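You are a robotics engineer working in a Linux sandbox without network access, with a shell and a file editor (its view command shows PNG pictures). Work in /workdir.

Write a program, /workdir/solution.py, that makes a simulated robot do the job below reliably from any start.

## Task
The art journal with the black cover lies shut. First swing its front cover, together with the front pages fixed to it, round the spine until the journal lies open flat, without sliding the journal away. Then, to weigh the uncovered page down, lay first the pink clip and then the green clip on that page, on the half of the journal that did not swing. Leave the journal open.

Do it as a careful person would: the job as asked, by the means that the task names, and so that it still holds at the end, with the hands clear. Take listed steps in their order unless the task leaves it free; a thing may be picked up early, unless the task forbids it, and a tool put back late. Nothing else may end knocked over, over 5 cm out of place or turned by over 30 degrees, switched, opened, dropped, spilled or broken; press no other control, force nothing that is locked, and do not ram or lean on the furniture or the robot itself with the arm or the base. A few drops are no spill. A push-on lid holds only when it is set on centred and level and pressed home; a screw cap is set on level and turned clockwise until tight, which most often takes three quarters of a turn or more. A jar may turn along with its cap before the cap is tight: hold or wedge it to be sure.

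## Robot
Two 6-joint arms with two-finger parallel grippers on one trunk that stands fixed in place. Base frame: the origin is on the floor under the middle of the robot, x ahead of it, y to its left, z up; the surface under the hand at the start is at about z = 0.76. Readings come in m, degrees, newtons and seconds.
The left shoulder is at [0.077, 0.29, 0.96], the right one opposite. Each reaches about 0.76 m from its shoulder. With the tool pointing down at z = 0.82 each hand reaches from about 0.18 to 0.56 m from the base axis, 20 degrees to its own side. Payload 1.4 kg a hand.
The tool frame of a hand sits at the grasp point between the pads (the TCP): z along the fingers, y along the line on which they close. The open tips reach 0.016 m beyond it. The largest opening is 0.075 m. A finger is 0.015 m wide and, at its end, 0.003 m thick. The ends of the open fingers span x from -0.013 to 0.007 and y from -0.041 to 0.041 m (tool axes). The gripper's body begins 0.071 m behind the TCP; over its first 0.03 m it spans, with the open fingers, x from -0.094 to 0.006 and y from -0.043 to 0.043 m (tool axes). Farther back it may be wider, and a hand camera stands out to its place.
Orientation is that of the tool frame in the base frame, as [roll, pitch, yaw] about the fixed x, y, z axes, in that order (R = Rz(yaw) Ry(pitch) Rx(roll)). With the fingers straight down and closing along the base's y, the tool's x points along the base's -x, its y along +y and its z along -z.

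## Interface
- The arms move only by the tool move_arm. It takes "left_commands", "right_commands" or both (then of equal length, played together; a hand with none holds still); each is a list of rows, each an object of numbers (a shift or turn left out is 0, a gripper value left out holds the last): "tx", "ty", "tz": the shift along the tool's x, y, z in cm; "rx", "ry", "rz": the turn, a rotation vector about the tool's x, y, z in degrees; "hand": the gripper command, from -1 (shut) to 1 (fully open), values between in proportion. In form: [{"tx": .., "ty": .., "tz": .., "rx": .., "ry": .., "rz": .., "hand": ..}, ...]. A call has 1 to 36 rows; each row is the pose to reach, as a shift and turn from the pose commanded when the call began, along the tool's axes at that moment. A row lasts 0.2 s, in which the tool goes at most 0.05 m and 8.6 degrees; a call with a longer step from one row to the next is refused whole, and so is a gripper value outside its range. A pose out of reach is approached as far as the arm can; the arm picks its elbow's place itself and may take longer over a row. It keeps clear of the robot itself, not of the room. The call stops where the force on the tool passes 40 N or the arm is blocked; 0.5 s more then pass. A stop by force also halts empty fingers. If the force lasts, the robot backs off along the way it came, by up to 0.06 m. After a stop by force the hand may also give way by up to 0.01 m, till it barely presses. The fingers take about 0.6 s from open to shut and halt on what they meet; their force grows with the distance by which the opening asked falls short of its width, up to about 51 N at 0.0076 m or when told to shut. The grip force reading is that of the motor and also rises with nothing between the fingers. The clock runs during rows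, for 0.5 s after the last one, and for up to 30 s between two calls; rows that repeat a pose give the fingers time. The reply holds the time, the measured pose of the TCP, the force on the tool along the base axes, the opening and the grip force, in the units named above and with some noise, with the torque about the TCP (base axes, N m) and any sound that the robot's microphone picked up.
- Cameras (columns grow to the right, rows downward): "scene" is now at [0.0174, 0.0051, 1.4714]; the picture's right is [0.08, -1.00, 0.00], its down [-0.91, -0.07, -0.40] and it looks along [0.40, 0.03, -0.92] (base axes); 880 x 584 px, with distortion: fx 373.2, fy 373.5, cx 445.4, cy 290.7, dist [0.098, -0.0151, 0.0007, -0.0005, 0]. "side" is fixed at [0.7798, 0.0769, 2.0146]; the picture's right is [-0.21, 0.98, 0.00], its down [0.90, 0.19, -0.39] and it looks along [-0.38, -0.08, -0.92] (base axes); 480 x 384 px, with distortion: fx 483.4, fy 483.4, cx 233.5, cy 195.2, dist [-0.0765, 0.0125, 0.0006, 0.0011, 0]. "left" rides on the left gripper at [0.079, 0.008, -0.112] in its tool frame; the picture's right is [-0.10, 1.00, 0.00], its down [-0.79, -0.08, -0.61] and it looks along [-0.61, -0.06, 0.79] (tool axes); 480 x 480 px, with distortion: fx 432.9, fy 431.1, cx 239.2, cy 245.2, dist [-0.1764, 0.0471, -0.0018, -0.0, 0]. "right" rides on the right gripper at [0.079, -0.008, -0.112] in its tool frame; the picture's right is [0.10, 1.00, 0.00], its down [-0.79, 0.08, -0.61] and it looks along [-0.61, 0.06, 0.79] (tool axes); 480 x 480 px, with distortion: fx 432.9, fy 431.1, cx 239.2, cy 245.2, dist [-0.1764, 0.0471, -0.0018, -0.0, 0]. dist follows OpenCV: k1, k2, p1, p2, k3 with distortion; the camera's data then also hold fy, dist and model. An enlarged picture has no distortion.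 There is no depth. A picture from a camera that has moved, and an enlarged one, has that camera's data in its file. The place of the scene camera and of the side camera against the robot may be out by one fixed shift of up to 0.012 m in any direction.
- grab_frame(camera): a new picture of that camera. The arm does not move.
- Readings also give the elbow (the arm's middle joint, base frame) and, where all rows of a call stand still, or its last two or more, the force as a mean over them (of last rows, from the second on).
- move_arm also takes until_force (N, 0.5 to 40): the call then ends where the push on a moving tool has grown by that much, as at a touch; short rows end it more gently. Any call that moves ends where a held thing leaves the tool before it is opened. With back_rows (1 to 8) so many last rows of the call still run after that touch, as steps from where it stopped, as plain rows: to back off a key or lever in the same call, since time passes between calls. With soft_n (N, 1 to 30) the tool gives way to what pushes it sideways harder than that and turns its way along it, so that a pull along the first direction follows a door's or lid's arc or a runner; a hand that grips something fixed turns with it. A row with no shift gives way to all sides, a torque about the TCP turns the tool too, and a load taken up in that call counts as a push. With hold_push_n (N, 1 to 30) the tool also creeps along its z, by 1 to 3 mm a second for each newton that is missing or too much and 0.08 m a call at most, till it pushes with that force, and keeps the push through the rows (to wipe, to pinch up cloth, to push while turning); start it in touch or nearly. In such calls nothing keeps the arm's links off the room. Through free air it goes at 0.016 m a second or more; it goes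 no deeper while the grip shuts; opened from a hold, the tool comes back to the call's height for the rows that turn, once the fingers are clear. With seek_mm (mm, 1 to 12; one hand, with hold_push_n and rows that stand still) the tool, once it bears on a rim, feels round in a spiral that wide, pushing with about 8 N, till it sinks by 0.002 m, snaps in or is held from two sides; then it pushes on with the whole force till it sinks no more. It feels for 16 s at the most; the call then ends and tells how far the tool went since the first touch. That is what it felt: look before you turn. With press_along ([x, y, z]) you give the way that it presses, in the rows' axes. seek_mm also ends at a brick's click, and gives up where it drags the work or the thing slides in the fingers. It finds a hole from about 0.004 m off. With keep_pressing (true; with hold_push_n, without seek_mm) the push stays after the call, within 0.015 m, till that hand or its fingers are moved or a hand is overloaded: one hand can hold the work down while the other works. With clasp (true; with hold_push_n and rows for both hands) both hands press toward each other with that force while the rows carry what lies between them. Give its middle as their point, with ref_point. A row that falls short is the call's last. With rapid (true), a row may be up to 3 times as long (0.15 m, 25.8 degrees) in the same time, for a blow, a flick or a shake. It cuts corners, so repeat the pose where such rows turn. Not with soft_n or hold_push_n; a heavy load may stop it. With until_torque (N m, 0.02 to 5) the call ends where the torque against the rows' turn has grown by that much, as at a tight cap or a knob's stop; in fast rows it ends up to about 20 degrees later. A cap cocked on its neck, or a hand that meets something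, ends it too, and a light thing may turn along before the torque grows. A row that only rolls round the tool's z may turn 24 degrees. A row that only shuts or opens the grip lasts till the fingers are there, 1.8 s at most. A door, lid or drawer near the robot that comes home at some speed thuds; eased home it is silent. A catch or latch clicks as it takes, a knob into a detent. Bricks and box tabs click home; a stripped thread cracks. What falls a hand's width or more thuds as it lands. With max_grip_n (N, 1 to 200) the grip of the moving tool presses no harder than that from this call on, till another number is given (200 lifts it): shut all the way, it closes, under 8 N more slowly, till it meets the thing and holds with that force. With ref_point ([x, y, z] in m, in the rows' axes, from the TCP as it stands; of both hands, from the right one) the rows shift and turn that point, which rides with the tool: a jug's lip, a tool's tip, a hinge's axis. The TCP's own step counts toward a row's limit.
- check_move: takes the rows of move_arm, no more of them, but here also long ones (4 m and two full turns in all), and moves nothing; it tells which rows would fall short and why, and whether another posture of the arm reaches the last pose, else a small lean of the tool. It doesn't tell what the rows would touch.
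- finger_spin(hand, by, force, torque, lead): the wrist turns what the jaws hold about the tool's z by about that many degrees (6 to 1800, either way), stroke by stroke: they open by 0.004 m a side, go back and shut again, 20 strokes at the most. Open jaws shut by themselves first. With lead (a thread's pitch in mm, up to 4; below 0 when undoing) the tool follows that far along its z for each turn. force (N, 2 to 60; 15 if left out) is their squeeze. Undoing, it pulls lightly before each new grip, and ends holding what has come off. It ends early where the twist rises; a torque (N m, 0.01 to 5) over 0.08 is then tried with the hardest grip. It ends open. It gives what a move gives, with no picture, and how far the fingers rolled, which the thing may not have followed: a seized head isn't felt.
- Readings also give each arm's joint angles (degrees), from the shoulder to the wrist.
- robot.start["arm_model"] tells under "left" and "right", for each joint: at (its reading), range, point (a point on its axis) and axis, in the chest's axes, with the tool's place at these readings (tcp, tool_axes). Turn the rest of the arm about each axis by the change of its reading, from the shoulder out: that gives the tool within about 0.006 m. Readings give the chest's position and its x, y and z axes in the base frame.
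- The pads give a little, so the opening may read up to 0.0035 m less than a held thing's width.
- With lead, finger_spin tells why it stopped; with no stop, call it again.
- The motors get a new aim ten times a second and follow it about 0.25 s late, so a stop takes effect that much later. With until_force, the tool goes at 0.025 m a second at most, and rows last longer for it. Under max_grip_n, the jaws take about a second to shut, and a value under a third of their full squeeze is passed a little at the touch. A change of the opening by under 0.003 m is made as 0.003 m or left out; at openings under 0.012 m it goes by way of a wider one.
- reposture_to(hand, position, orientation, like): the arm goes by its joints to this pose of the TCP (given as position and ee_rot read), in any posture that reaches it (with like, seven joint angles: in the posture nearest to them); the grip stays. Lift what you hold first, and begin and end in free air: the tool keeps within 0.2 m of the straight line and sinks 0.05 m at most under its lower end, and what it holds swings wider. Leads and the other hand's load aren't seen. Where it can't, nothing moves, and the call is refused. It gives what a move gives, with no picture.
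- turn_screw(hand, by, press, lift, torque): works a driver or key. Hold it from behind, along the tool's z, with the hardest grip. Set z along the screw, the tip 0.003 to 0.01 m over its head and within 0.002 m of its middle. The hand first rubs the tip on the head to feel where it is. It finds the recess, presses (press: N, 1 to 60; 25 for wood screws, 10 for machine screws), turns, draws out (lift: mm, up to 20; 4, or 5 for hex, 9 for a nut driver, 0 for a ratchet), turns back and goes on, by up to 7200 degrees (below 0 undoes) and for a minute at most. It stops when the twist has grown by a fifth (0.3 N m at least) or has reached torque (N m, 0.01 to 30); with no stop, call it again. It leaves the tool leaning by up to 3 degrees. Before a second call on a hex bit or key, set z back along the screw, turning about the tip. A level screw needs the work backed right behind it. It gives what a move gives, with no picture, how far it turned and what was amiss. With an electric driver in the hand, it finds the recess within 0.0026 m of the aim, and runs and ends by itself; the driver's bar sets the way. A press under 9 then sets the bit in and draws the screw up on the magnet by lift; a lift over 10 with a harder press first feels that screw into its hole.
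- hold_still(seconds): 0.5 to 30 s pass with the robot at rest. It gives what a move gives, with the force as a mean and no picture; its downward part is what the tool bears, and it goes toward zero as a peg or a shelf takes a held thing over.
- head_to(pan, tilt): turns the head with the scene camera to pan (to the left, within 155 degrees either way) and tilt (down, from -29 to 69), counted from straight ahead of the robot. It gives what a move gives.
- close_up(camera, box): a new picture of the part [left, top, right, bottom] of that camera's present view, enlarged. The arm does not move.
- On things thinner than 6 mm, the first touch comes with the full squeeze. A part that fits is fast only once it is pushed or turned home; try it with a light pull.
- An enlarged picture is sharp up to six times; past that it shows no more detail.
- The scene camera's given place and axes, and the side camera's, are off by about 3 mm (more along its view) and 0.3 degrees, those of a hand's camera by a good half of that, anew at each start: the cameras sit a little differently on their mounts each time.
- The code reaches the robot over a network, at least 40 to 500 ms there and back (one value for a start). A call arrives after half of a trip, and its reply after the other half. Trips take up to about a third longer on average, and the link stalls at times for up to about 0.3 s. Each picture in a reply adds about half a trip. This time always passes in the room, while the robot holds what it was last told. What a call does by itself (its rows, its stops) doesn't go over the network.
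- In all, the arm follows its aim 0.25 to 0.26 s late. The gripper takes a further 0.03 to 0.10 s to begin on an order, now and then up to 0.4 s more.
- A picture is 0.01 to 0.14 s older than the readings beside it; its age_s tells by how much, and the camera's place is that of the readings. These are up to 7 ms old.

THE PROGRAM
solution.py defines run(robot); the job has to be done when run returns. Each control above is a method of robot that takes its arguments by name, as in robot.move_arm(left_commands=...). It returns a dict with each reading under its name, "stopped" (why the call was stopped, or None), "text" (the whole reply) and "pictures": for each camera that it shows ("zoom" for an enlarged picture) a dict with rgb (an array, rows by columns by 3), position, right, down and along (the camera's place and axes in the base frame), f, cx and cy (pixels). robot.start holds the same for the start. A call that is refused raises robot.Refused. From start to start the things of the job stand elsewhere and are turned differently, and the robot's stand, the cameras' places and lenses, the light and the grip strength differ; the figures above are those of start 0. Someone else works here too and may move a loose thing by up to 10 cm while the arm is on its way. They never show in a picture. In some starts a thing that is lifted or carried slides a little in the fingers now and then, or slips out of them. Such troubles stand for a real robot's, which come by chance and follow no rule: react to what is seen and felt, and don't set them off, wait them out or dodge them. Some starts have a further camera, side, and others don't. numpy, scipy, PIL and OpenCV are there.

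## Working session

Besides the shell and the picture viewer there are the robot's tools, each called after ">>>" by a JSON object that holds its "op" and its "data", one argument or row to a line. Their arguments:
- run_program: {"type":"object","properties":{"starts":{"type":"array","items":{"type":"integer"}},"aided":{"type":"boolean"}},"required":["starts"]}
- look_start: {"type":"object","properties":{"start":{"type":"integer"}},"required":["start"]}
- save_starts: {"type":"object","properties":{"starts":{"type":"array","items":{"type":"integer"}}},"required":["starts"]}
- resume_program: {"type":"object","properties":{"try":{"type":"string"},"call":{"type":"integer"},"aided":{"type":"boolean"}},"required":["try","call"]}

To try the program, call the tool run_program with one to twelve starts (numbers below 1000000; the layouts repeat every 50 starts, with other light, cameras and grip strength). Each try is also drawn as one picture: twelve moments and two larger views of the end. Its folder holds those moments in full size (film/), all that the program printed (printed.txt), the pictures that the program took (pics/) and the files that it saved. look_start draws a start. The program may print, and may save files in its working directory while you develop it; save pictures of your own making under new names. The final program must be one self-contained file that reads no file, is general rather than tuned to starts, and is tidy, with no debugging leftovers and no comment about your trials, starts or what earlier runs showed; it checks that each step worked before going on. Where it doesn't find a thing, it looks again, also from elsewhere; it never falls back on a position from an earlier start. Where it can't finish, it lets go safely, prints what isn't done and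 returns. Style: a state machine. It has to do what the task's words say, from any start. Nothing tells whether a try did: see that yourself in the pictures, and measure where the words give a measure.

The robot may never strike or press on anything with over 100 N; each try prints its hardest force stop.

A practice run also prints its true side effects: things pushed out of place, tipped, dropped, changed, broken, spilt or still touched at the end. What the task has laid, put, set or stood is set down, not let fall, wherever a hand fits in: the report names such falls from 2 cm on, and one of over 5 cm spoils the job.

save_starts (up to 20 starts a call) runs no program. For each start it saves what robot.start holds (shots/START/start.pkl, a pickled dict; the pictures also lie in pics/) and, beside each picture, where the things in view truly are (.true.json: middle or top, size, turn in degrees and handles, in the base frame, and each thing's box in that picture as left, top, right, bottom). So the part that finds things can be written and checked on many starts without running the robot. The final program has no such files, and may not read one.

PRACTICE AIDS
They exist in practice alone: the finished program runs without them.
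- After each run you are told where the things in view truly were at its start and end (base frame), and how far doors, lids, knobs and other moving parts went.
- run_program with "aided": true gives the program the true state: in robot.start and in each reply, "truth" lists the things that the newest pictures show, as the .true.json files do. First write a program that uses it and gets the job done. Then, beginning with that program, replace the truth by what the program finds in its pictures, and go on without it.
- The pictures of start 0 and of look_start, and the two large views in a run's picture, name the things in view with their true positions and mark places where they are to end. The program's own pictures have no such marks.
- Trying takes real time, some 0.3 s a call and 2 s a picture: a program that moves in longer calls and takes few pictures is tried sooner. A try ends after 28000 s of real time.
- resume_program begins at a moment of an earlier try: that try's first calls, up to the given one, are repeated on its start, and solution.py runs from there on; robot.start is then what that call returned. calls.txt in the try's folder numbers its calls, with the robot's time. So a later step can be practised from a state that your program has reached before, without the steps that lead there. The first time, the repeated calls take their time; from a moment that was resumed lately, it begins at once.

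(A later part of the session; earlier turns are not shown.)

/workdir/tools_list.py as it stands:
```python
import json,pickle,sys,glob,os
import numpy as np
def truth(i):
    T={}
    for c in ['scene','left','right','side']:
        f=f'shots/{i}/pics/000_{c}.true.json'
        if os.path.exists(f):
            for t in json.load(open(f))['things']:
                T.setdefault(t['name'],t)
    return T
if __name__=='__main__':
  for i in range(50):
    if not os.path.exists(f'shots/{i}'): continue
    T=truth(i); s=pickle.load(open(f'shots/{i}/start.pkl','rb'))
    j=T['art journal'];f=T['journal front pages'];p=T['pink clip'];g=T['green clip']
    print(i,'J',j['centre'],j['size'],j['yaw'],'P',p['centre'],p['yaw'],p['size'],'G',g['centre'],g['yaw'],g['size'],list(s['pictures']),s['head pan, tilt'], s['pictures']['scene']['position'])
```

View /workdir/v/m0.png

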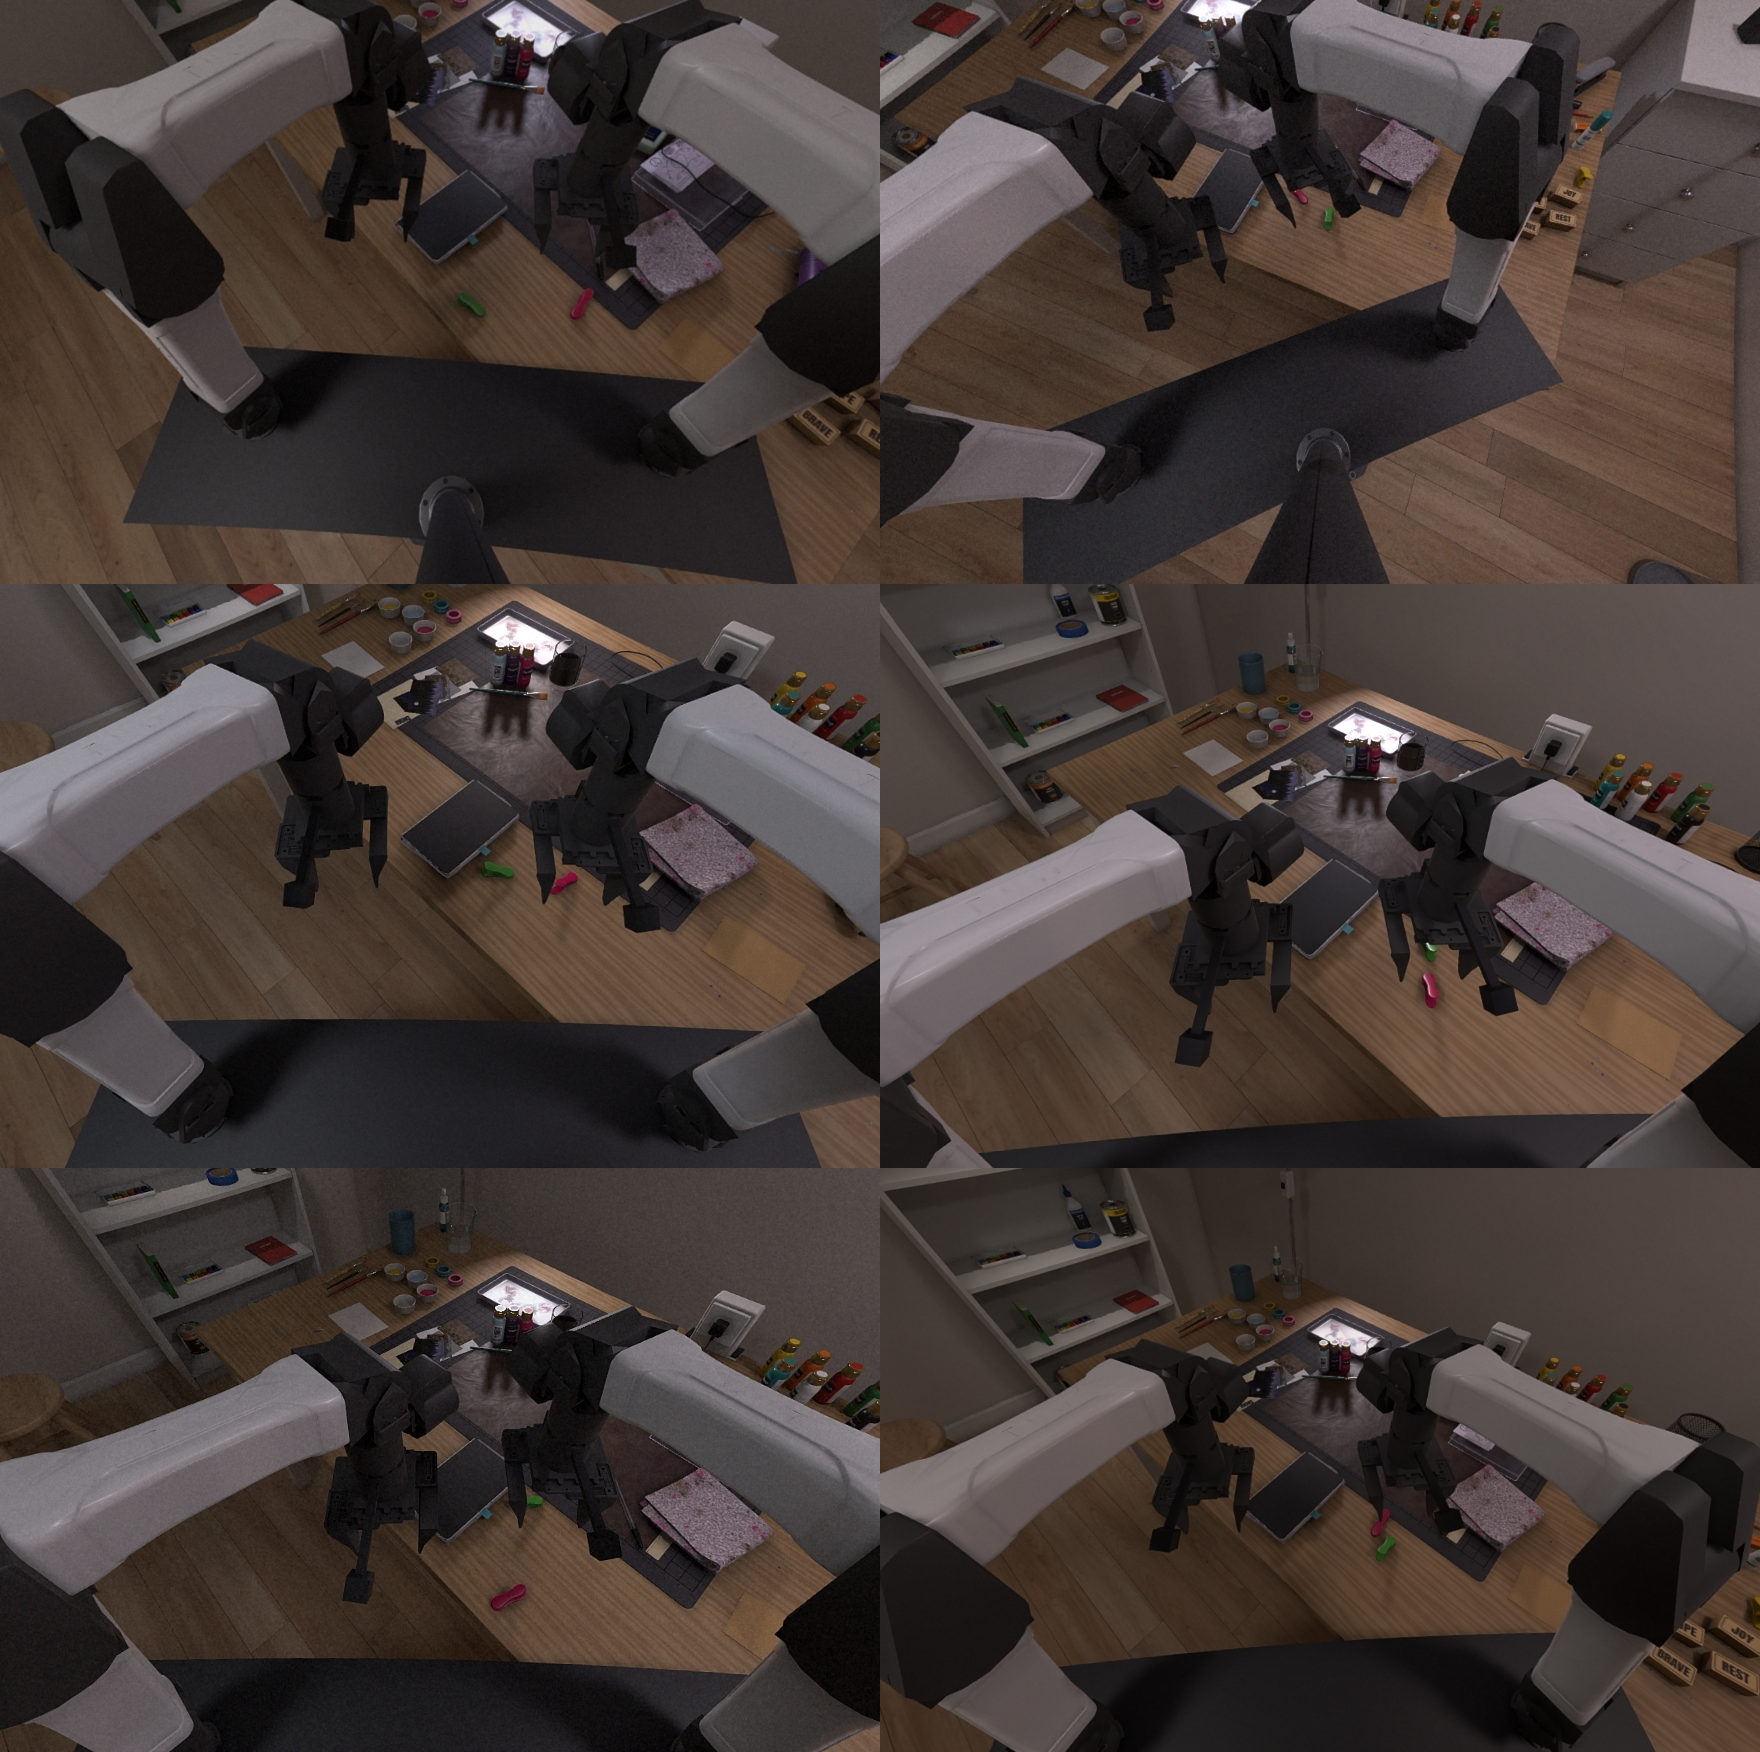

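```bash
cd /workdir; python3 -c "
from PIL import Image
import numpy as np
M=Image.new('RGB',(1920,1440))
for n,i in enumerate([0,4,11,19,20,21]):
    for k,c in enumerate(['right','left']):
        a=np.asarray(Image.open(f'shots/{i}/pics/000_{c}.png').convert('RGB'))/255.
        M.paste(Image.fromarray((a**0.7*255).astype('uint8')),((n%2)*960+k*480,(n//2)*480))
M.save(f'v/m0.png')
"; python3 - <<'E'
import sys; sys.path.insert(0,'/workdir')
import os; os.chdir('/workdir')
from tools_list import truth
for i in [0,1,2,4,10,16,19,21]:
    T=truth(i)
    print(i)
    for n in ['art journal','journal front pages','written journal page','ballpoint pen','pen cap','kraft art board']:
        if n in T: print('   ',{k:v for k,v in T[n].items() if k!='box'})
    print('   ',list(T))
E
```

```text
0
    {'name': 'art journal', 'centre': [0.51, 0.033, 0.767], 'size': [0.137, 0.22, 0.011], 'yaw': -134.0, 'tilt': 1, 'foot_top_z': [0.76, 0.774]}
    {'name': 'journal front pages', 'centre': [0.508, 0.035, 0.777], 'handles': [[0.427, 0.023, 0.776]], 'moves': 'turns', 'axis': [-0.72, 0.7, -0.02], 'pivot': [0.556, 0.084, 0.774], 'now': -0.0, 'shut_open': [0.0, 183.0]}
    {'name': 'written journal page', 'centre': [0.509, 0.036, 0.773], 'handles': [[0.413, 0.038, 0.772]], 'moves': 'turns', 'axis': [-0.72, 0.7, -0.02], 'pivot': [0.556, 0.084, 0.774], 'now': -0.0, 'shut_open': [0.0, 181.0]}
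    {'name': 'ballpoint pen', 'centre': [0.469, -0.272, 0.768], 'size': [0.007, 0.008, 0.144], 'yaw': -175.0, 'tilt': 89, 'foot_top_z': [0.763, 0.773]}
    {'name': 'pen cap', 'centre': [0.401, -0.28, 0.769], 'size': [0.011, 0.013, 0.049], 'yaw': -175.0, 'tilt': 89, 'foot_top_z': [0.763, 0.775]}
    {'name': 'kraft art board', 'centre': [0.231, -0.45, 0.761], 'size': [0.09, 0.13, 0.001], 'yaw': -42.0, 'tilt': 0, 'foot_top_z': [0.76, 0.761]}
    ['journal front pages', 'pink clip', 'art journal', 'green clip', 'pink clip jaw', 'green clip jaw', 'pen cap', 'ballpoint pen', 'written journal page', 'blank journal page', 'paint towel', 'kraft art board']
1
    {'name': 'art journal', 'centre': [0.604, 0.006, 0.767], 'size': [0.137, 0.22, 0.011], 'yaw': -135.0, 'tilt': 1, 'foot_top_z': [0.76, 0.774]}
    {'name': 'journal front pages', 'centre': [0.602, 0.009, 0.777], 'handles': [[0.521, -0.002, 0.776]], 'moves': 'turns', 'axis': [-0.71, 0.71, -0.01], 'pivot': [0.65, 0.057, 0.774], 'now': -0.0, 'shut_open': [0.0, 183.0]}
    {'name': 'written journal page', 'centre': [0.603, 0.01, 0.773], 'handles': [[0.508, 0.013, 0.772]], 'moves': 'turns', 'axis': [-0.71, 0.71, -0.01], 'pivot': [0.65, 0.057, 0.774], 'now': -0.0, 'shut_open': [0.0, 181.0]}
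    {'name': 'ballpoint pen', 'centre': [0.575, -0.308, 0.768], 'size': [0.007, 0.008, 0.144], 'yaw': -175.0, 'tilt': 89, 'foot_top_z': [0.763, 0.773]}
    {'name': 'pen cap', 'centre': [0.507, -0.315, 0.769], 'size': [0.011, 0.013, 0.049], 'yaw': -175.0, 'tilt': 89, 'foot_top_z': [0.763, 0.775]}
    {'name': 'kraft art board', 'centre': [0.337, -0.486, 0.761], 'size': [0.09, 0.13, 0.001], 'yaw': -42.0, 'tilt': 0, 'foot_top_z': [0.76, 0.761]}
    ['journal front pages', 'pink clip', 'art journal', 'green clip', 'green clip jaw', 'pink clip jaw', 'pen cap', 'written journal page', 'ballpoint pen', 'blank journal page', 'kraft art board']
2
    {'name': 'art journal', 'centre': [0.568, -0.029, 0.767], 'size': [0.137, 0.22, 0.011], 'yaw': -135.0, 'tilt': 1, 'foot_top_z': [0.76, 0.774]}
    {'name': 'journal front pages', 'centre': [0.567, -0.027, 0.777], 'handles': [[0.485, -0.038, 0.776]], 'moves': 'turns', 'axis': [-0.71, 0.71, -0.01], 'pivot': [0.615, 0.021, 0.774], 'now': -0.0, 'shut_open': [0.0, 183.0]}
    {'name': 'written journal page', 'centre': [0.568, -0.026, 0.773], 'handles': [[0.472, -0.022, 0.772]], 'moves': 'turns', 'axis': [-0.71, 0.71, -0.01], 'pivot': [0.615, 0.021, 0.774], 'now': -0.0, 'shut_open': [0.0, 181.0]}
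    {'name': 'ballpoint pen', 'centre': [0.539, -0.343, 0.768], 'size': [0.007, 0.008, 0.144], 'yaw': -175.0, 'tilt': 89, 'foot_top_z': [0.763, 0.773]}
    {'name': 'pen cap', 'centre': [0.471, -0.35, 0.769], 'size': [0.011, 0.013, 0.049], 'yaw': -175.0, 'tilt': 89, 'foot_top_z': [0.763, 0.775]}
    {'name': 'kraft art board', 'centre': [0.302, -0.521, 0.761], 'size': [0.09, 0.13, 0.001], 'yaw': -42.0, 'tilt': 0, 'foot_top_z': [0.76, 0.761]}
    ['journal front pages', 'pink clip', 'art journal', 'green clip', 'pink clip jaw', 'green clip jaw', 'pen cap', 'ballpoint pen', 'written journal page', 'blank journal page', 'kraft art board']
4
    {'name': 'art journal', 'centre': [0.498, -0.029, 0.767], 'size': [0.137, 0.22, 0.011], 'yaw': -135.0, 'tilt': 1, 'foot_top_z': [0.76, 0.774]}
    {'name': 'journal front pages', 'centre': [0.496, -0.027, 0.777], 'handles': [[0.415, -0.038, 0.776]], 'moves': 'turns', 'axis': [-0.71, 0.71, -0.01], 'pivot': [0.544, 0.021, 0.774], 'now': -0.0, 'shut_open': [0.0, 183.0]}
    {'name': 'written journal page', 'centre': [0.497, -0.026, 0.773], 'handles': [[0.402, -0.022, 0.772]], 'moves': 'turns', 'axis': [-0.71, 0.71, -0.01], 'pivot': [0.544, 0.021, 0.774], 'now': -0.0, 'shut_open': [0.0, 181.0]}
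    {'name': 'ballpoint pen', 'centre': [0.469, -0.343, 0.768], 'size': [0.007, 0.008, 0.144], 'yaw': -175.0, 'tilt': 89, 'foot_top_z': [0.763, 0.773]}
    {'name': 'pen cap', 'centre': [0.401, -0.35, 0.769], 'size': [0.011, 0.013, 0.049], 'yaw': -175.0, 'tilt': 89, 'foot_top_z': [0.763, 0.775]}
    ['journal front pages', 'pink clip', 'art journal', 'green clip', 'pink clip jaw', 'green clip jaw', 'written journal page', 'blank journal page', 'pen cap', 'ballpoint pen', 'paint towel']
10
    {'name': 'art journal', 'centre': [0.538, 0.036, 0.767], 'size': [0.137, 0.22, 0.011], 'yaw': -133.0, 'tilt': 1, 'foot_top_z': [0.76, 0.774]}
    {'name': 'journal front pages', 'centre': [0.536, 0.038, 0.777], 'handles': [[0.455, 0.025, 0.776]], 'moves': 'turns', 'axis': [-0.73, 0.69, -0.02], 'pivot': [0.583, 0.087, 0.774], 'now': -0.0, 'shut_open': [0.0, 183.0]}
    {'name': 'written journal page', 'centre': [0.537, 0.039, 0.773], 'handles': [[0.441, 0.039, 0.773]], 'moves': 'turns', 'axis': [-0.73, 0.69, -0.02], 'pivot': [0.583, 0.087, 0.774], 'now': -0.0, 'shut_open': [0.0, 181.0]}
    {'name': 'ballpoint pen', 'centre': [0.469, -0.272, 0.768], 'size': [0.007, 0.008, 0.144], 'yaw': -175.0, 'tilt': 89, 'foot_top_z': [0.763, 0.773]}
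    {'name': 'pen cap', 'centre': [0.401, -0.28, 0.769], 'size': [0.011, 0.013, 0.049], 'yaw': -175.0, 'tilt': 89, 'foot_top_z': [0.763, 0.775]}
    {'name': 'kraft art board', 'centre': [0.231, -0.45, 0.761], 'size': [0.09, 0.13, 0.001], 'yaw': -42.0, 'tilt': 0, 'foot_top_z': [0.76, 0.761]}
    ['journal front pages', 'pink clip', 'art journal', 'green clip', 'pink clip jaw', 'green clip jaw', 'pen cap', 'ballpoint pen', 'written journal page', 'blank journal page', 'paint towel', 'kraft art board']
16
    {'name': 'art journal', 'centre': [0.561, -0.004, 0.767], 'size': [0.137, 0.22, 0.011], 'yaw': -135.0, 'tilt': 1, 'foot_top_z': [0.76, 0.774]}
    {'name': 'journal front pages', 'centre': [0.559, -0.001, 0.777], 'handles': [[0.478, -0.012, 0.776]], 'moves': 'turns', 'axis': [-0.71, 0.71, -0.02], 'pivot': [0.607, 0.047, 0.774], 'now': -0.0, 'shut_open': [0.0, 183.0]}
    {'name': 'written journal page', 'centre': [0.56, 0.0, 0.773], 'handles': [[0.465, 0.003, 0.773]], 'moves': 'turns', 'axis': [-0.71, 0.71, -0.02], 'pivot': [0.607, 0.047, 0.774], 'now': -0.0, 'shut_open': [0.0, 181.0]}
    {'name': 'ballpoint pen', 'centre': [0.504, -0.308, 0.768], 'size': [0.007, 0.008, 0.144], 'yaw': -175.0, 'tilt': 89, 'foot_top_z': [0.763, 0.773]}
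    {'name': 'pen cap', 'centre': [0.436, -0.315, 0.769], 'size': [0.011, 0.013, 0.049], 'yaw': -175.0, 'tilt': 89, 'foot_top_z': [0.763, 0.775]}
    {'name': 'kraft art board', 'centre': [0.267, -0.486, 0.761], 'size': [0.09, 0.13, 0.001], 'yaw': -42.0, 'tilt': 0, 'foot_top_z': [0.76, 0.761]}
    ['journal front pages', 'pink clip', 'art journal', 'green clip', 'pink clip jaw', 'green clip jaw', 'pen cap', 'ballpoint pen', 'written journal page', 'blank journal page', 'paint towel', 'kraft art board']
19
    {'name': 'art journal', 'centre': [0.538, -0.043, 0.765], 'size': [0.137, 0.22, 0.011], 'yaw': -132.0, 'tilt': 0, 'foot_top_z': [0.76, 0.771]}
    {'name': 'journal front pages', 'centre': [0.536, -0.041, 0.775], 'handles': [[0.455, -0.056, 0.775]], 'moves': 'turns', 'axis': [-0.74, 0.67, 0.0], 'pivot': [0.582, 0.009, 0.772], 'now': -0.0, 'shut_open': [0.0, 183.0]}
    {'name': 'written journal page', 'centre': [0.537, -0.04, 0.772], 'handles': [[0.442, -0.042, 0.772]], 'moves': 'turns', 'axis': [-0.74, 0.67, 0.0], 'pivot': [0.582, 0.009, 0.772], 'now': -0.0, 'shut_open': [0.0, 181.0]}
    {'name': 'ballpoint pen', 'centre': [0.504, -0.378, 0.768], 'size': [0.007, 0.008, 0.144], 'yaw': -175.0, 'tilt': 89, 'foot_top_z': [0.763, 0.773]}
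    {'name': 'pen cap', 'centre': [0.436, -0.386, 0.769], 'size': [0.011, 0.013, 0.049], 'yaw': -175.0, 'tilt': 89, 'foot_top_z': [0.763, 0.775]}
    ['journal front pages', 'pink clip', 'art journal', 'green clip', 'green clip jaw', 'pink clip jaw', 'pen cap', 'written journal page', 'blank journal page', 'ballpoint pen']
21
    {'name': 'art journal', 'centre': [0.462, 0.007, 0.767], 'size': [0.137, 0.22, 0.011], 'yaw': -135.0, 'tilt': 1, 'foot_top_z': [0.76, 0.774]}
    {'name': 'journal front pages', 'centre': [0.461, 0.009, 0.777], 'handles': [[0.379, -0.002, 0.776]], 'moves': 'turns', 'axis': [-0.71, 0.71, -0.01], 'pivot': [0.509, 0.057, 0.774], 'now': -0.0, 'shut_open': [0.0, 183.0]}
    {'name': 'written journal page', 'centre': [0.462, 0.01, 0.773], 'handles': [[0.366, 0.013, 0.772]], 'moves': 'turns', 'axis': [-0.71, 0.71, -0.01], 'pivot': [0.509, 0.057, 0.774], 'now': -0.0, 'shut_open': [0.0, 181.0]}
    {'name': 'ballpoint pen', 'centre': [0.433, -0.308, 0.768], 'size': [0.007, 0.008, 0.144], 'yaw': -175.0, 'tilt': 89, 'foot_top_z': [0.763, 0.773]}
    {'name': 'pen cap', 'centre': [0.365, -0.315, 0.769], 'size': [0.011, 0.013, 0.049], 'yaw': -175.0, 'tilt': 89, 'foot_top_z': [0.763, 0.775]}
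    {'name': 'kraft art board', 'centre': [0.196, -0.486, 0.761], 'size': [0.09, 0.13, 0.001], 'yaw': -42.0, 'tilt': 0, 'foot_top_z': [0.76, 0.761]}
    ['journal front pages', 'pink clip', 'art journal', 'green clip', 'pink clip jaw', 'green clip jaw', 'pen cap', 'ballpoint pen', 'written journal page', 'blank journal page', 'paint towel', 'kraft art board']
```

View /workdir/v/m0.png

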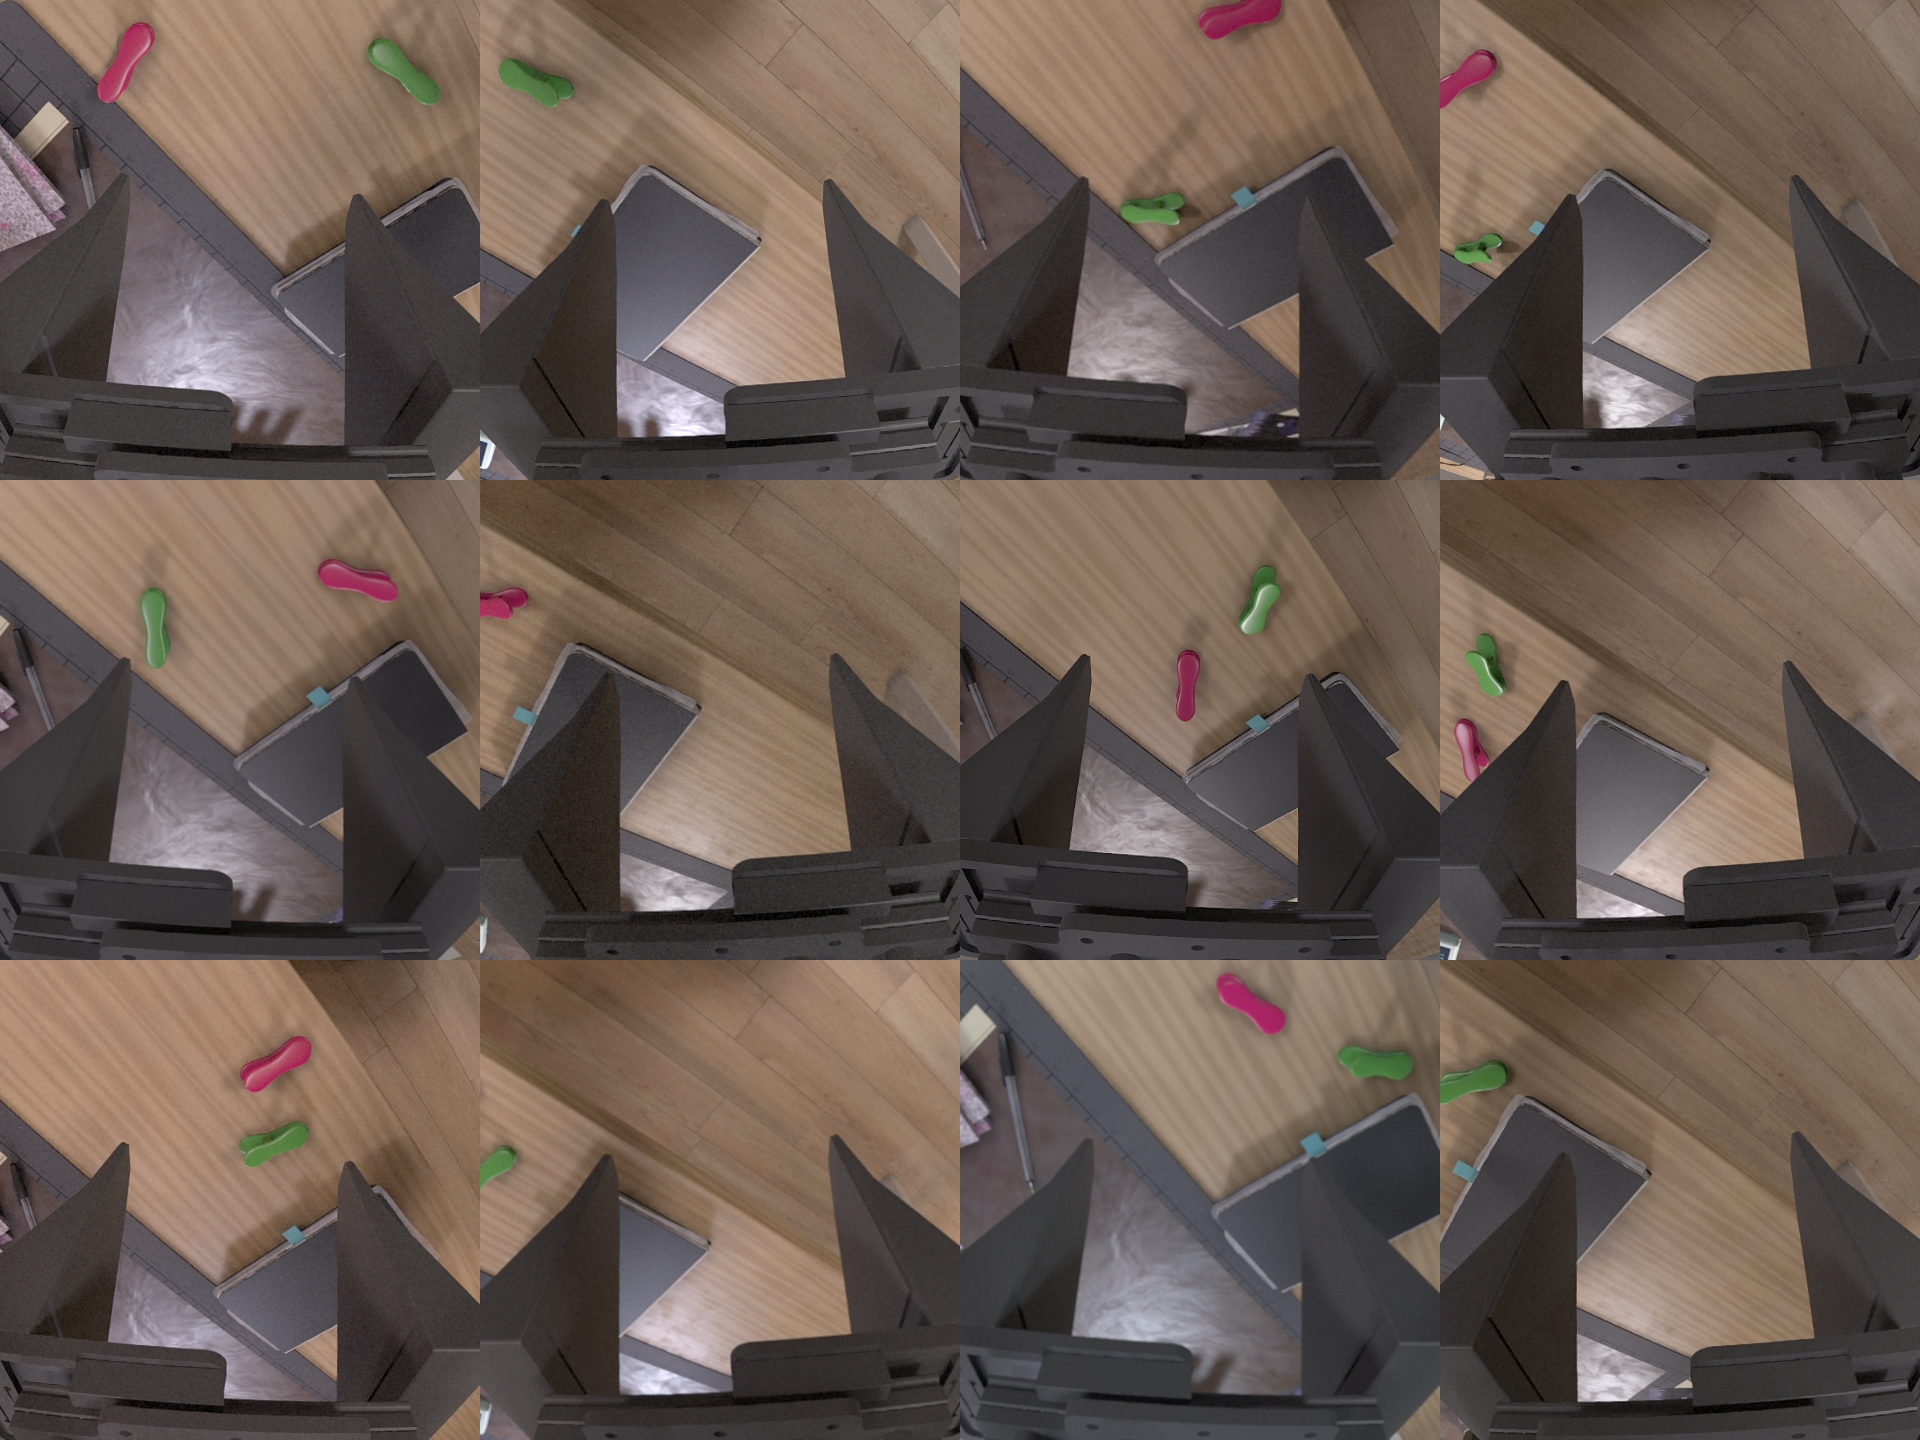

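```bash
cd /workdir; mkdir -p dev; cat > dev/base.py <<'E'
import numpy as np, cv2, pickle, time
from scipy.spatial.transform import Rotation as Rot
def rpy(a): return Rot.from_euler('xyz',a,degrees=True).as_matrix()
def unit(v):
    v=np.asarray(v,float); return v/np.linalg.norm(v)
def frame(z,xhint):
    z=unit(z); x=unit(np.asarray(xhint,float)-z*np.dot(xhint,z)); return np.c_[x,np.cross(z,x),z]
def rotv(v): return Rot.from_rotvec(v).as_matrix()
class Arm:
    def __init__(s,start,side):
        m=start['arm_model'][side]; s.at=np.array(m['at']); s.rng=np.array(m['range'])
        s.C=np.array(start['chest axes']).T; s.c=np.array(start['chest position'])
        s.pt=np.array(m['point'])@s.C.T+s.c; s.ax=np.array(m['axis'])@s.C.T
        s.tcp=s.C@np.array(m['tcp'])+s.c; s.R=s.C@np.array(m['tool_axes']).T
        s.idx=[0,1,3,4,5,6]
    def fk(s,q,full=False):
        R=np.eye(3); t=np.zeros(3); P=[];A=[]
        for i in s.idx:
            P.append(R@s.pt[i]+t); A.append(R@unit(s.ax[i]))
            r=rotv(unit(s.ax[i])*np.radians(q[i]-s.at[i]))
            t=t+R@(s.pt[i]-r@s.pt[i]); R=R@r
        p=R@s.tcp+t
        if full: return p,R@s.R,np.array(P),np.array(A)
        return p,R@s.R
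    def ik(s,p,R,q0=None,margin=0):
        q=np.array(s.at if q0 is None else q0,float)
        for _ in range(100):
            pp,RR,P,A=s.fk(q,True)
            e=np.r_[p-pp,0.2*Rot.from_matrix(R@RR.T).as_rotvec()]
            if np.linalg.norm(e)<2e-4: break
            J=np.r_[np.cross(A,pp-P).T,0.2*A.T]
            d=np.degrees(J.T@np.linalg.solve(J@J.T+1e-4*np.eye(6),e))
            d*=min(1,15/max(1e-9,abs(d).max()))
            q[s.idx]=np.clip(q[s.idx]+d,s.rng[s.idx,0]+margin,s.rng[s.idx,1]-margin)
        return q,np.linalg.norm(e)
E
cat > dev/ex1.py <<'E'
class H:
    def __init__(s,robot):
        s.r=robot; s.last=robot.start
        s.cmd={h:s.pose(h) for h in('left','right')}
    def pose(s,h): return np.array(s.last[h+'_position']),rpy(s.last[h+'_ee_rot'])
    def rows(s,h,p,R,v=0.04,w=7,hand=None):
        p0,R0=s.cmd[h]; d=R0.T@(p-p0); rv=np.degrees(Rot.from_matrix(R0.T@R).as_rotvec())
        n=int(max(1,np.ceil(np.linalg.norm(d)/v),np.ceil(np.linalg.norm(rv)/w)))
        out=[]
        for k in range(1,n+1):
            f=k/n; o=dict(zip(('tx','ty','tz','rx','ry','rz'),map(float,np.r_[d*100*f,rv*f])))
            if hand is not None: o['hand']=hand
            out.append(o)
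        return out
    def go(s,h,p,R,v=0.04,w=7,hand=None,**kw):
        rows=s.rows(h,np.array(p),R,v,w,hand)
        s.last=s.r.move_arm(**{h+'_commands':rows},**kw); s.cmd[h]=(np.array(p),R)
        pp,RR=s.pose(h)
        print(h,'t',s.last['time'],'err mm',np.round((pp-p)*1000,1),'deg',np.round(np.degrees(Rot.from_matrix(RR@R.T).as_rotvec()),1),'F',s.last[h+'_wrist_force'],s.last[h+'_joint angles'],s.last['stopped'],list(s.last.get('pictures',{})))
        return s.last
def run(robot):
    h=H(robot); T={t['name']:t for t in robot.start['truth']}
    J=T['art journal']; c=np.array(J['centre']); a=np.radians(J['yaw'])
    u=np.array([np.cos(a),np.sin(a),0]); z=np.array([0,0,1.]); v=np.cross(z,u)
    print(u,v)
    r=h.go('left',[0.3,0.33,1.0],frame(-z,[-1,0,0])); print(r['text']); print(r.keys())
    E=c+u*0.0685
    for tilt,back,up in[(0,0.0,0.10),(0,0.02,0.05),(-25,0.03,0.03),(-40,0.03,0.02)]:
        t=np.radians(tilt)
        R=frame(-z*np.cos(t)+u*np.sin(t),u)
        h.go('right',E+u*back+z*up,R)
        robot.close_up(camera='right',box=[140,100,340,300])
    h.go('right',E+u*0.1+z*0.15,frame(-z,u))
    h.go('right',[0.3,-0.3,1.0],frame(-z,[-1,0,0]))
    E=c-v*0.11
    for tilt,back,up in[(0,0.0,0.10),(-25,0.03,0.03),(-45,0.03,0.01)]:
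        t=np.radians(tilt)
        R=frame(-z*np.cos(t)-v*np.sin(t),-v)
        h.go('left',E-v*back+z*up+u*0.03,R)
        robot.close_up(camera='left',box=[100,100,340,340])
E
cat dev/base.py dev/ex1.py > solution.py
```

```text
(no output)
```

>>> {"op": "run_program", "data": {
  "starts": [0],
  "aided": true
}}

```text
start 0: the program ran to its end; ended at 16 s after 17 calls; force stops 0; side effects: none; picture: runs/003_start0/film.png
truly, at the start (base frame, m): journal front pages middle [0.508, 0.035, 0.777], turned to -0.0 degrees (shut 0.0, open 183.0); pink clip middle [0.316, -0.235, 0.768], turned 152.0 degrees; art journal middle [0.51, 0.033, 0.767], turned -134.0 degrees; green clip middle [0.298, -0.018, 0.768], turned -119.0 degrees; pink clip jaw middle [0.313, -0.234, 0.778], turned to -0.0 degrees (shut 0.0, open 34.0); green clip jaw middle [0.296, -0.02, 0.778], turned to -0.0 degrees (shut 0.0, open 34.0); pen cap middle [0.401, -0.28, 0.769], turned -175.0 degrees; ballpoint pen middle [0.469, -0.272, 0.768], turned -175.0 degrees; written journal page middle [0.509, 0.036, 0.773], turned to -0.0 degrees (shut 0.0, open 181.0); blank journal page middle [0.509, 0.036, 0.773], turned to -0.0 degrees (shut 0.0, open 181.0); paint towel middle [0.439, -0.409, 0.774], its own corners [[0.47, -0.301, 0.766], [0.459, -0.304, 0.772], [0.449, -0.296, 0.776], [0.474, -0.307, 0.783]], 27% lying open; kraft art board middle [0.231, -0.45, 0.761], turned -42.0 degrees
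truly, at the end (base frame, m): journal front pages middle [0.508, 0.035, 0.777], turned to -0.0 degrees (shut 0.0, open 183.0); pink clip middle [0.316, -0.235, 0.768], turned 152.0 degrees; art journal middle [0.51, 0.033, 0.767], turned -134.0 degrees; green clip middle [0.298, -0.018, 0.768], turned -119.0 degrees; written journal page middle [0.509, 0.036, 0.773], turned to -0.0 degrees (shut 0.0, open 181.0); blank journal page middle [0.509, 0.036, 0.773], turned to -0.0 degrees (shut 0.0, open 181.0); green clip jaw middle [0.296, -0.02, 0.778], turned to -0.0 degrees (shut 0.0, open 34.0); pink clip jaw middle [0.313, -0.234, 0.778], turned to -0.0 degrees (shut 0.0, open 34.0); pen cap middle [0.401, -0.28, 0.769], turned -175.0 degrees; kraft art board middle [0.231, -0.45, 0.761], turned -42.0 degrees; paint towel middle [0.439, -0.409, 0.774], its own corners [[0.47, -0.301, 0.766], [0.459, -0.304, 0.772], [0.449, -0.296, 0.776], [0.474, -0.307, 0.783]], 27% lying open; ballpoint pen middle [0.469, -0.272, 0.768], turned -175.0 degrees; wooden stamp middle [0.131, -0.583, 0.773], turned -138.0 degrees; wooden stamp middle [0.184, -0.636, 0.773], turned -131.0 degrees; heat tool switch middle [0.396, -0.662, 0.812], slid to 0.0 (shut 0.0, open 0.012); pebble picture offcut middle [0.824, 0.187, 0.764], its own corners [[0.819, 0.208, 0.764], [0.806, 0.199, 0.764], [0.829, 0.166, 0.763], [0.842, 0.175, 0.764]], 100% lying open
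truly, parts that move: journal front pages turns from 0 (shut) to 183 (open) degrees: -0 at the start, -0 to -0 on the way, -0 at the end; pink clip jaw turns from 0 (shut) to 34 (open) degrees: -0 at the start, -0 to -0 on the way, -0 at the end; green clip jaw turns from 0 (shut) to 34 (open) degrees: -0 at the start, -0 to -0 on the way, -0 at the end; written journal page turns from 0 (shut) to 181 (open) degrees: -0 at the start, -0 to -0 on the way, -0 at the end; blank journal page turns from 0 (shut) to 181 (open) degrees: -0 at the start, -0 to -0 on the way, -0 at the end; heat tool switch slides from 0 (shut) to 12 (open) mm: 0 at the start, 0 to 0 on the way, 0 at the end
eft t 1.8 err mm [ 0.4 -0.1  1.2] deg [0.3 0.2 0.1] F [2.4, 0.3, 1.3] [-5.9, 3.2, 0.0, 96.5, 80.4, 90.3, -5.8] None []
time: 1.8
left_position: [0.3004, 0.3299, 1.0012]
left_ee_rot: [179.7, -0.2, -179.9]
left_wrist_force: [2.4, 0.3, 1.3]
left_moment: [0.07, 0.05, 0.06]
left_width: 0.0749
left_gripper_force: 0.1
left_joint angles: [-5.9, 3.2, 0.0, 96.5, 80.4, 90.3, -5.8]
left_elbow: [0.095, 0.304, 1.224]
right_position: [0.3038, -0.1398, 1.0055]
right_ee_rot: [-179.9, 0.5, -179.7]
right_wrist_force: [0.9, -0.9, -0.7]
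right_moment: [0.0, 0.02, 0.03]
right_width: 0.0749
right_gripper_force: 0.0
right_joint angles: [29.3, 12.5, 0.0, 84.8, 82.3, 90.3, 29.0]
right_elbow: [0.127, -0.2618, 1.218]
left joints allow a turn about the tool's z of: [120.0, -130.0]
chest position: [-0.0001, 0.0001, 0.96]
chest axes: [[1.0, 0.0, 0.0], [0.0, 1.0, 0.0], [0.0, 0.0, 1.0]]
head pan, tilt: [4.6, 66.5]
dict_keys(['stopped', 'text', 'time', 'left_position', 'left_ee_rot', 'left_wrist_force', 'left_moment', 'left_width', 'left_gripper_force', 'left_joint angles', 'left_elbow', 'right_position', 'right_ee_rot', 'right_wrist_force', 'right_moment', 'right_width', 'right_gripper_force', 'right_joint angles', 'right_elbow', "left joints allow a turn about the tool's z of", 'chest position', 'chest axes', 'head pan, tilt', 'truth', 'pictures'])
right t 3.7 err mm [-17.3 -17.   19. ] deg [ 1.1 -1.8 -6.9] F [-9.0, -6.9, -2.5] [35.2, 63.3, 0.0, 29.1, 85.4, 90.2, -3.9] None []
right t 4.8 err mm [-23.6 -17.7  16.3] deg [-0.2 -0.1 -6.8] F [8.8, 5.3, -0.4] [35.1, 55.7, 0.0, 56.1, 68.3, 90.3, -4.1] None []
right t 6.2 err mm [-27.3 -16.6  14.3] deg [-0.8  0.2 -6.8] F [3.4, 3.2, -2.4] [34.6, 32.0, 0.0, 104.3, 19.5, 88.5, -4.4] None []
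right t 7.4 err mm [-27.  -16.1  14.5] deg [-0.7  0.4 -6.5] F [6.7, 3.8, -3.0] [33.9, 26.5, 0.0, 123.0, -8.6, 86.7, -4.5] None []
right t 9.3 err mm [-32.4 -12.6  19.2] deg [ 0.5 -0.1 -6.7] F [-4.7, -3.5, -1.6] [34.1, 29.7, 0.0, 76.9, 73.0, 89.7, -5.3] None []
right t 11.2 err mm [-52.7  -0.1  18.4] deg [-0.1 -0.2 -6.7] F [3.0, -0.4, 2.5] [-1.2, -8.5, 0.0, 103.7, 84.7, 90.1, 5.5] None []
left t 13.4 err mm [-0.1  1.   4.1] deg [-0.3 -0.2  0.5] F [-7.8, 5.7, -1.4] [32.3, 43.3, 0.0, 69.6, 66.6, 89.9, -11.2] None []
left t 14.8 err mm [-1.2  0.6 -2.7] deg [0.6 0.6 0.2] F [4.7, -2.4, -2.2] [29.2, 25.3, 0.0, 119.7, 11.5, 84.1, -13.4] None []
left t 16.0 err mm [-4.   4.4  7.9] deg [1.  0.7 1.2] F [-8.1, 2.6, 14.7] [26.4, 21.0, 0.0, 142.0, -25.6, 78.9, -12.2] None []
```

```bash
cd /workdir; ls runs/003_start0 runs/003_start0/*/; cat runs/003_start0/calls.txt | cut -c1-300; cat > dev/mont.py <<'E'
import sys
from PIL import Image, ImageDraw
import numpy as np
def mont(files,out,cols=3,size=640,gamma=0.7):
    ims=[]
    for f in files:
        im=Image.open(f).convert('RGB'); s=size/im.width
        im=im.resize((size,int(im.height*s)),Image.LANCZOS)
        im=Image.fromarray(((np.asarray(im)/255.)**gamma*255).astype('uint8'))
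        ImageDraw.Draw(im).text((3,3),'/'.join(f.split('/')[-3:]),fill=(255,255,0)); ims.append(im)
    h=max(i.height for i in ims); rows=(len(ims)+cols-1)//cols
    M=Image.new('RGB',(size*cols,h*rows))
    for n,i in enumerate(ims): M.paste(i,((n%cols)*size,(n//cols)*h))
    M.save(out)
if __name__=='__main__':
    mont(sys.argv[3:],'/workdir/v/m.png',int(sys.argv[1]),int(sys.argv[2]))
E
python3 dev/mont.py 3 600 $(ls runs/003_start0/pics/*zoom*.png)
```

```text
runs/003_start0:
calls.txt
film
film.png
pics
printed.txt
solution.py

runs/003_start0/film/:
00_0s.png
01_0s.png
02_6s.png
03_6s.png
04_6s.png
05_6s.png
06_11s.png
07_11s.png
08_11s.png
09_11s.png
10_16s.png
11_16s.png

runs/003_start0/pics/:
000_left.json
000_left.png
000_right.json
000_right.png
000_scene.json
000_scene.png
000_side.json
000_side.png
003_zoom.json
003_zoom.png
005_zoom.json
005_zoom.png
008_zoom.json
008_zoom.png
010_zoom.json
010_zoom.png
015_zoom.json
015_zoom.png
017_zoom.json
017_zoom.png
019_zoom.json
019_zoom.png
1 1.8 s move_arm
2 3.7 s move_arm
3 3.8 s close_up
4 4.8 s move_arm
5 4.8 s close_up
6 6.2 s move_arm
7 6.3 s close_up
8 7.4 s move_arm
9 7.5 s close_up
10 9.3 s move_arm
11 11.2 s move_arm
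12 13.4 s move_arm
13 13.4 s close_up
14 14.8 s move_arm
15 14.8 s close_up
16 16.0 s move_arm
17 16.1 s close_up
```

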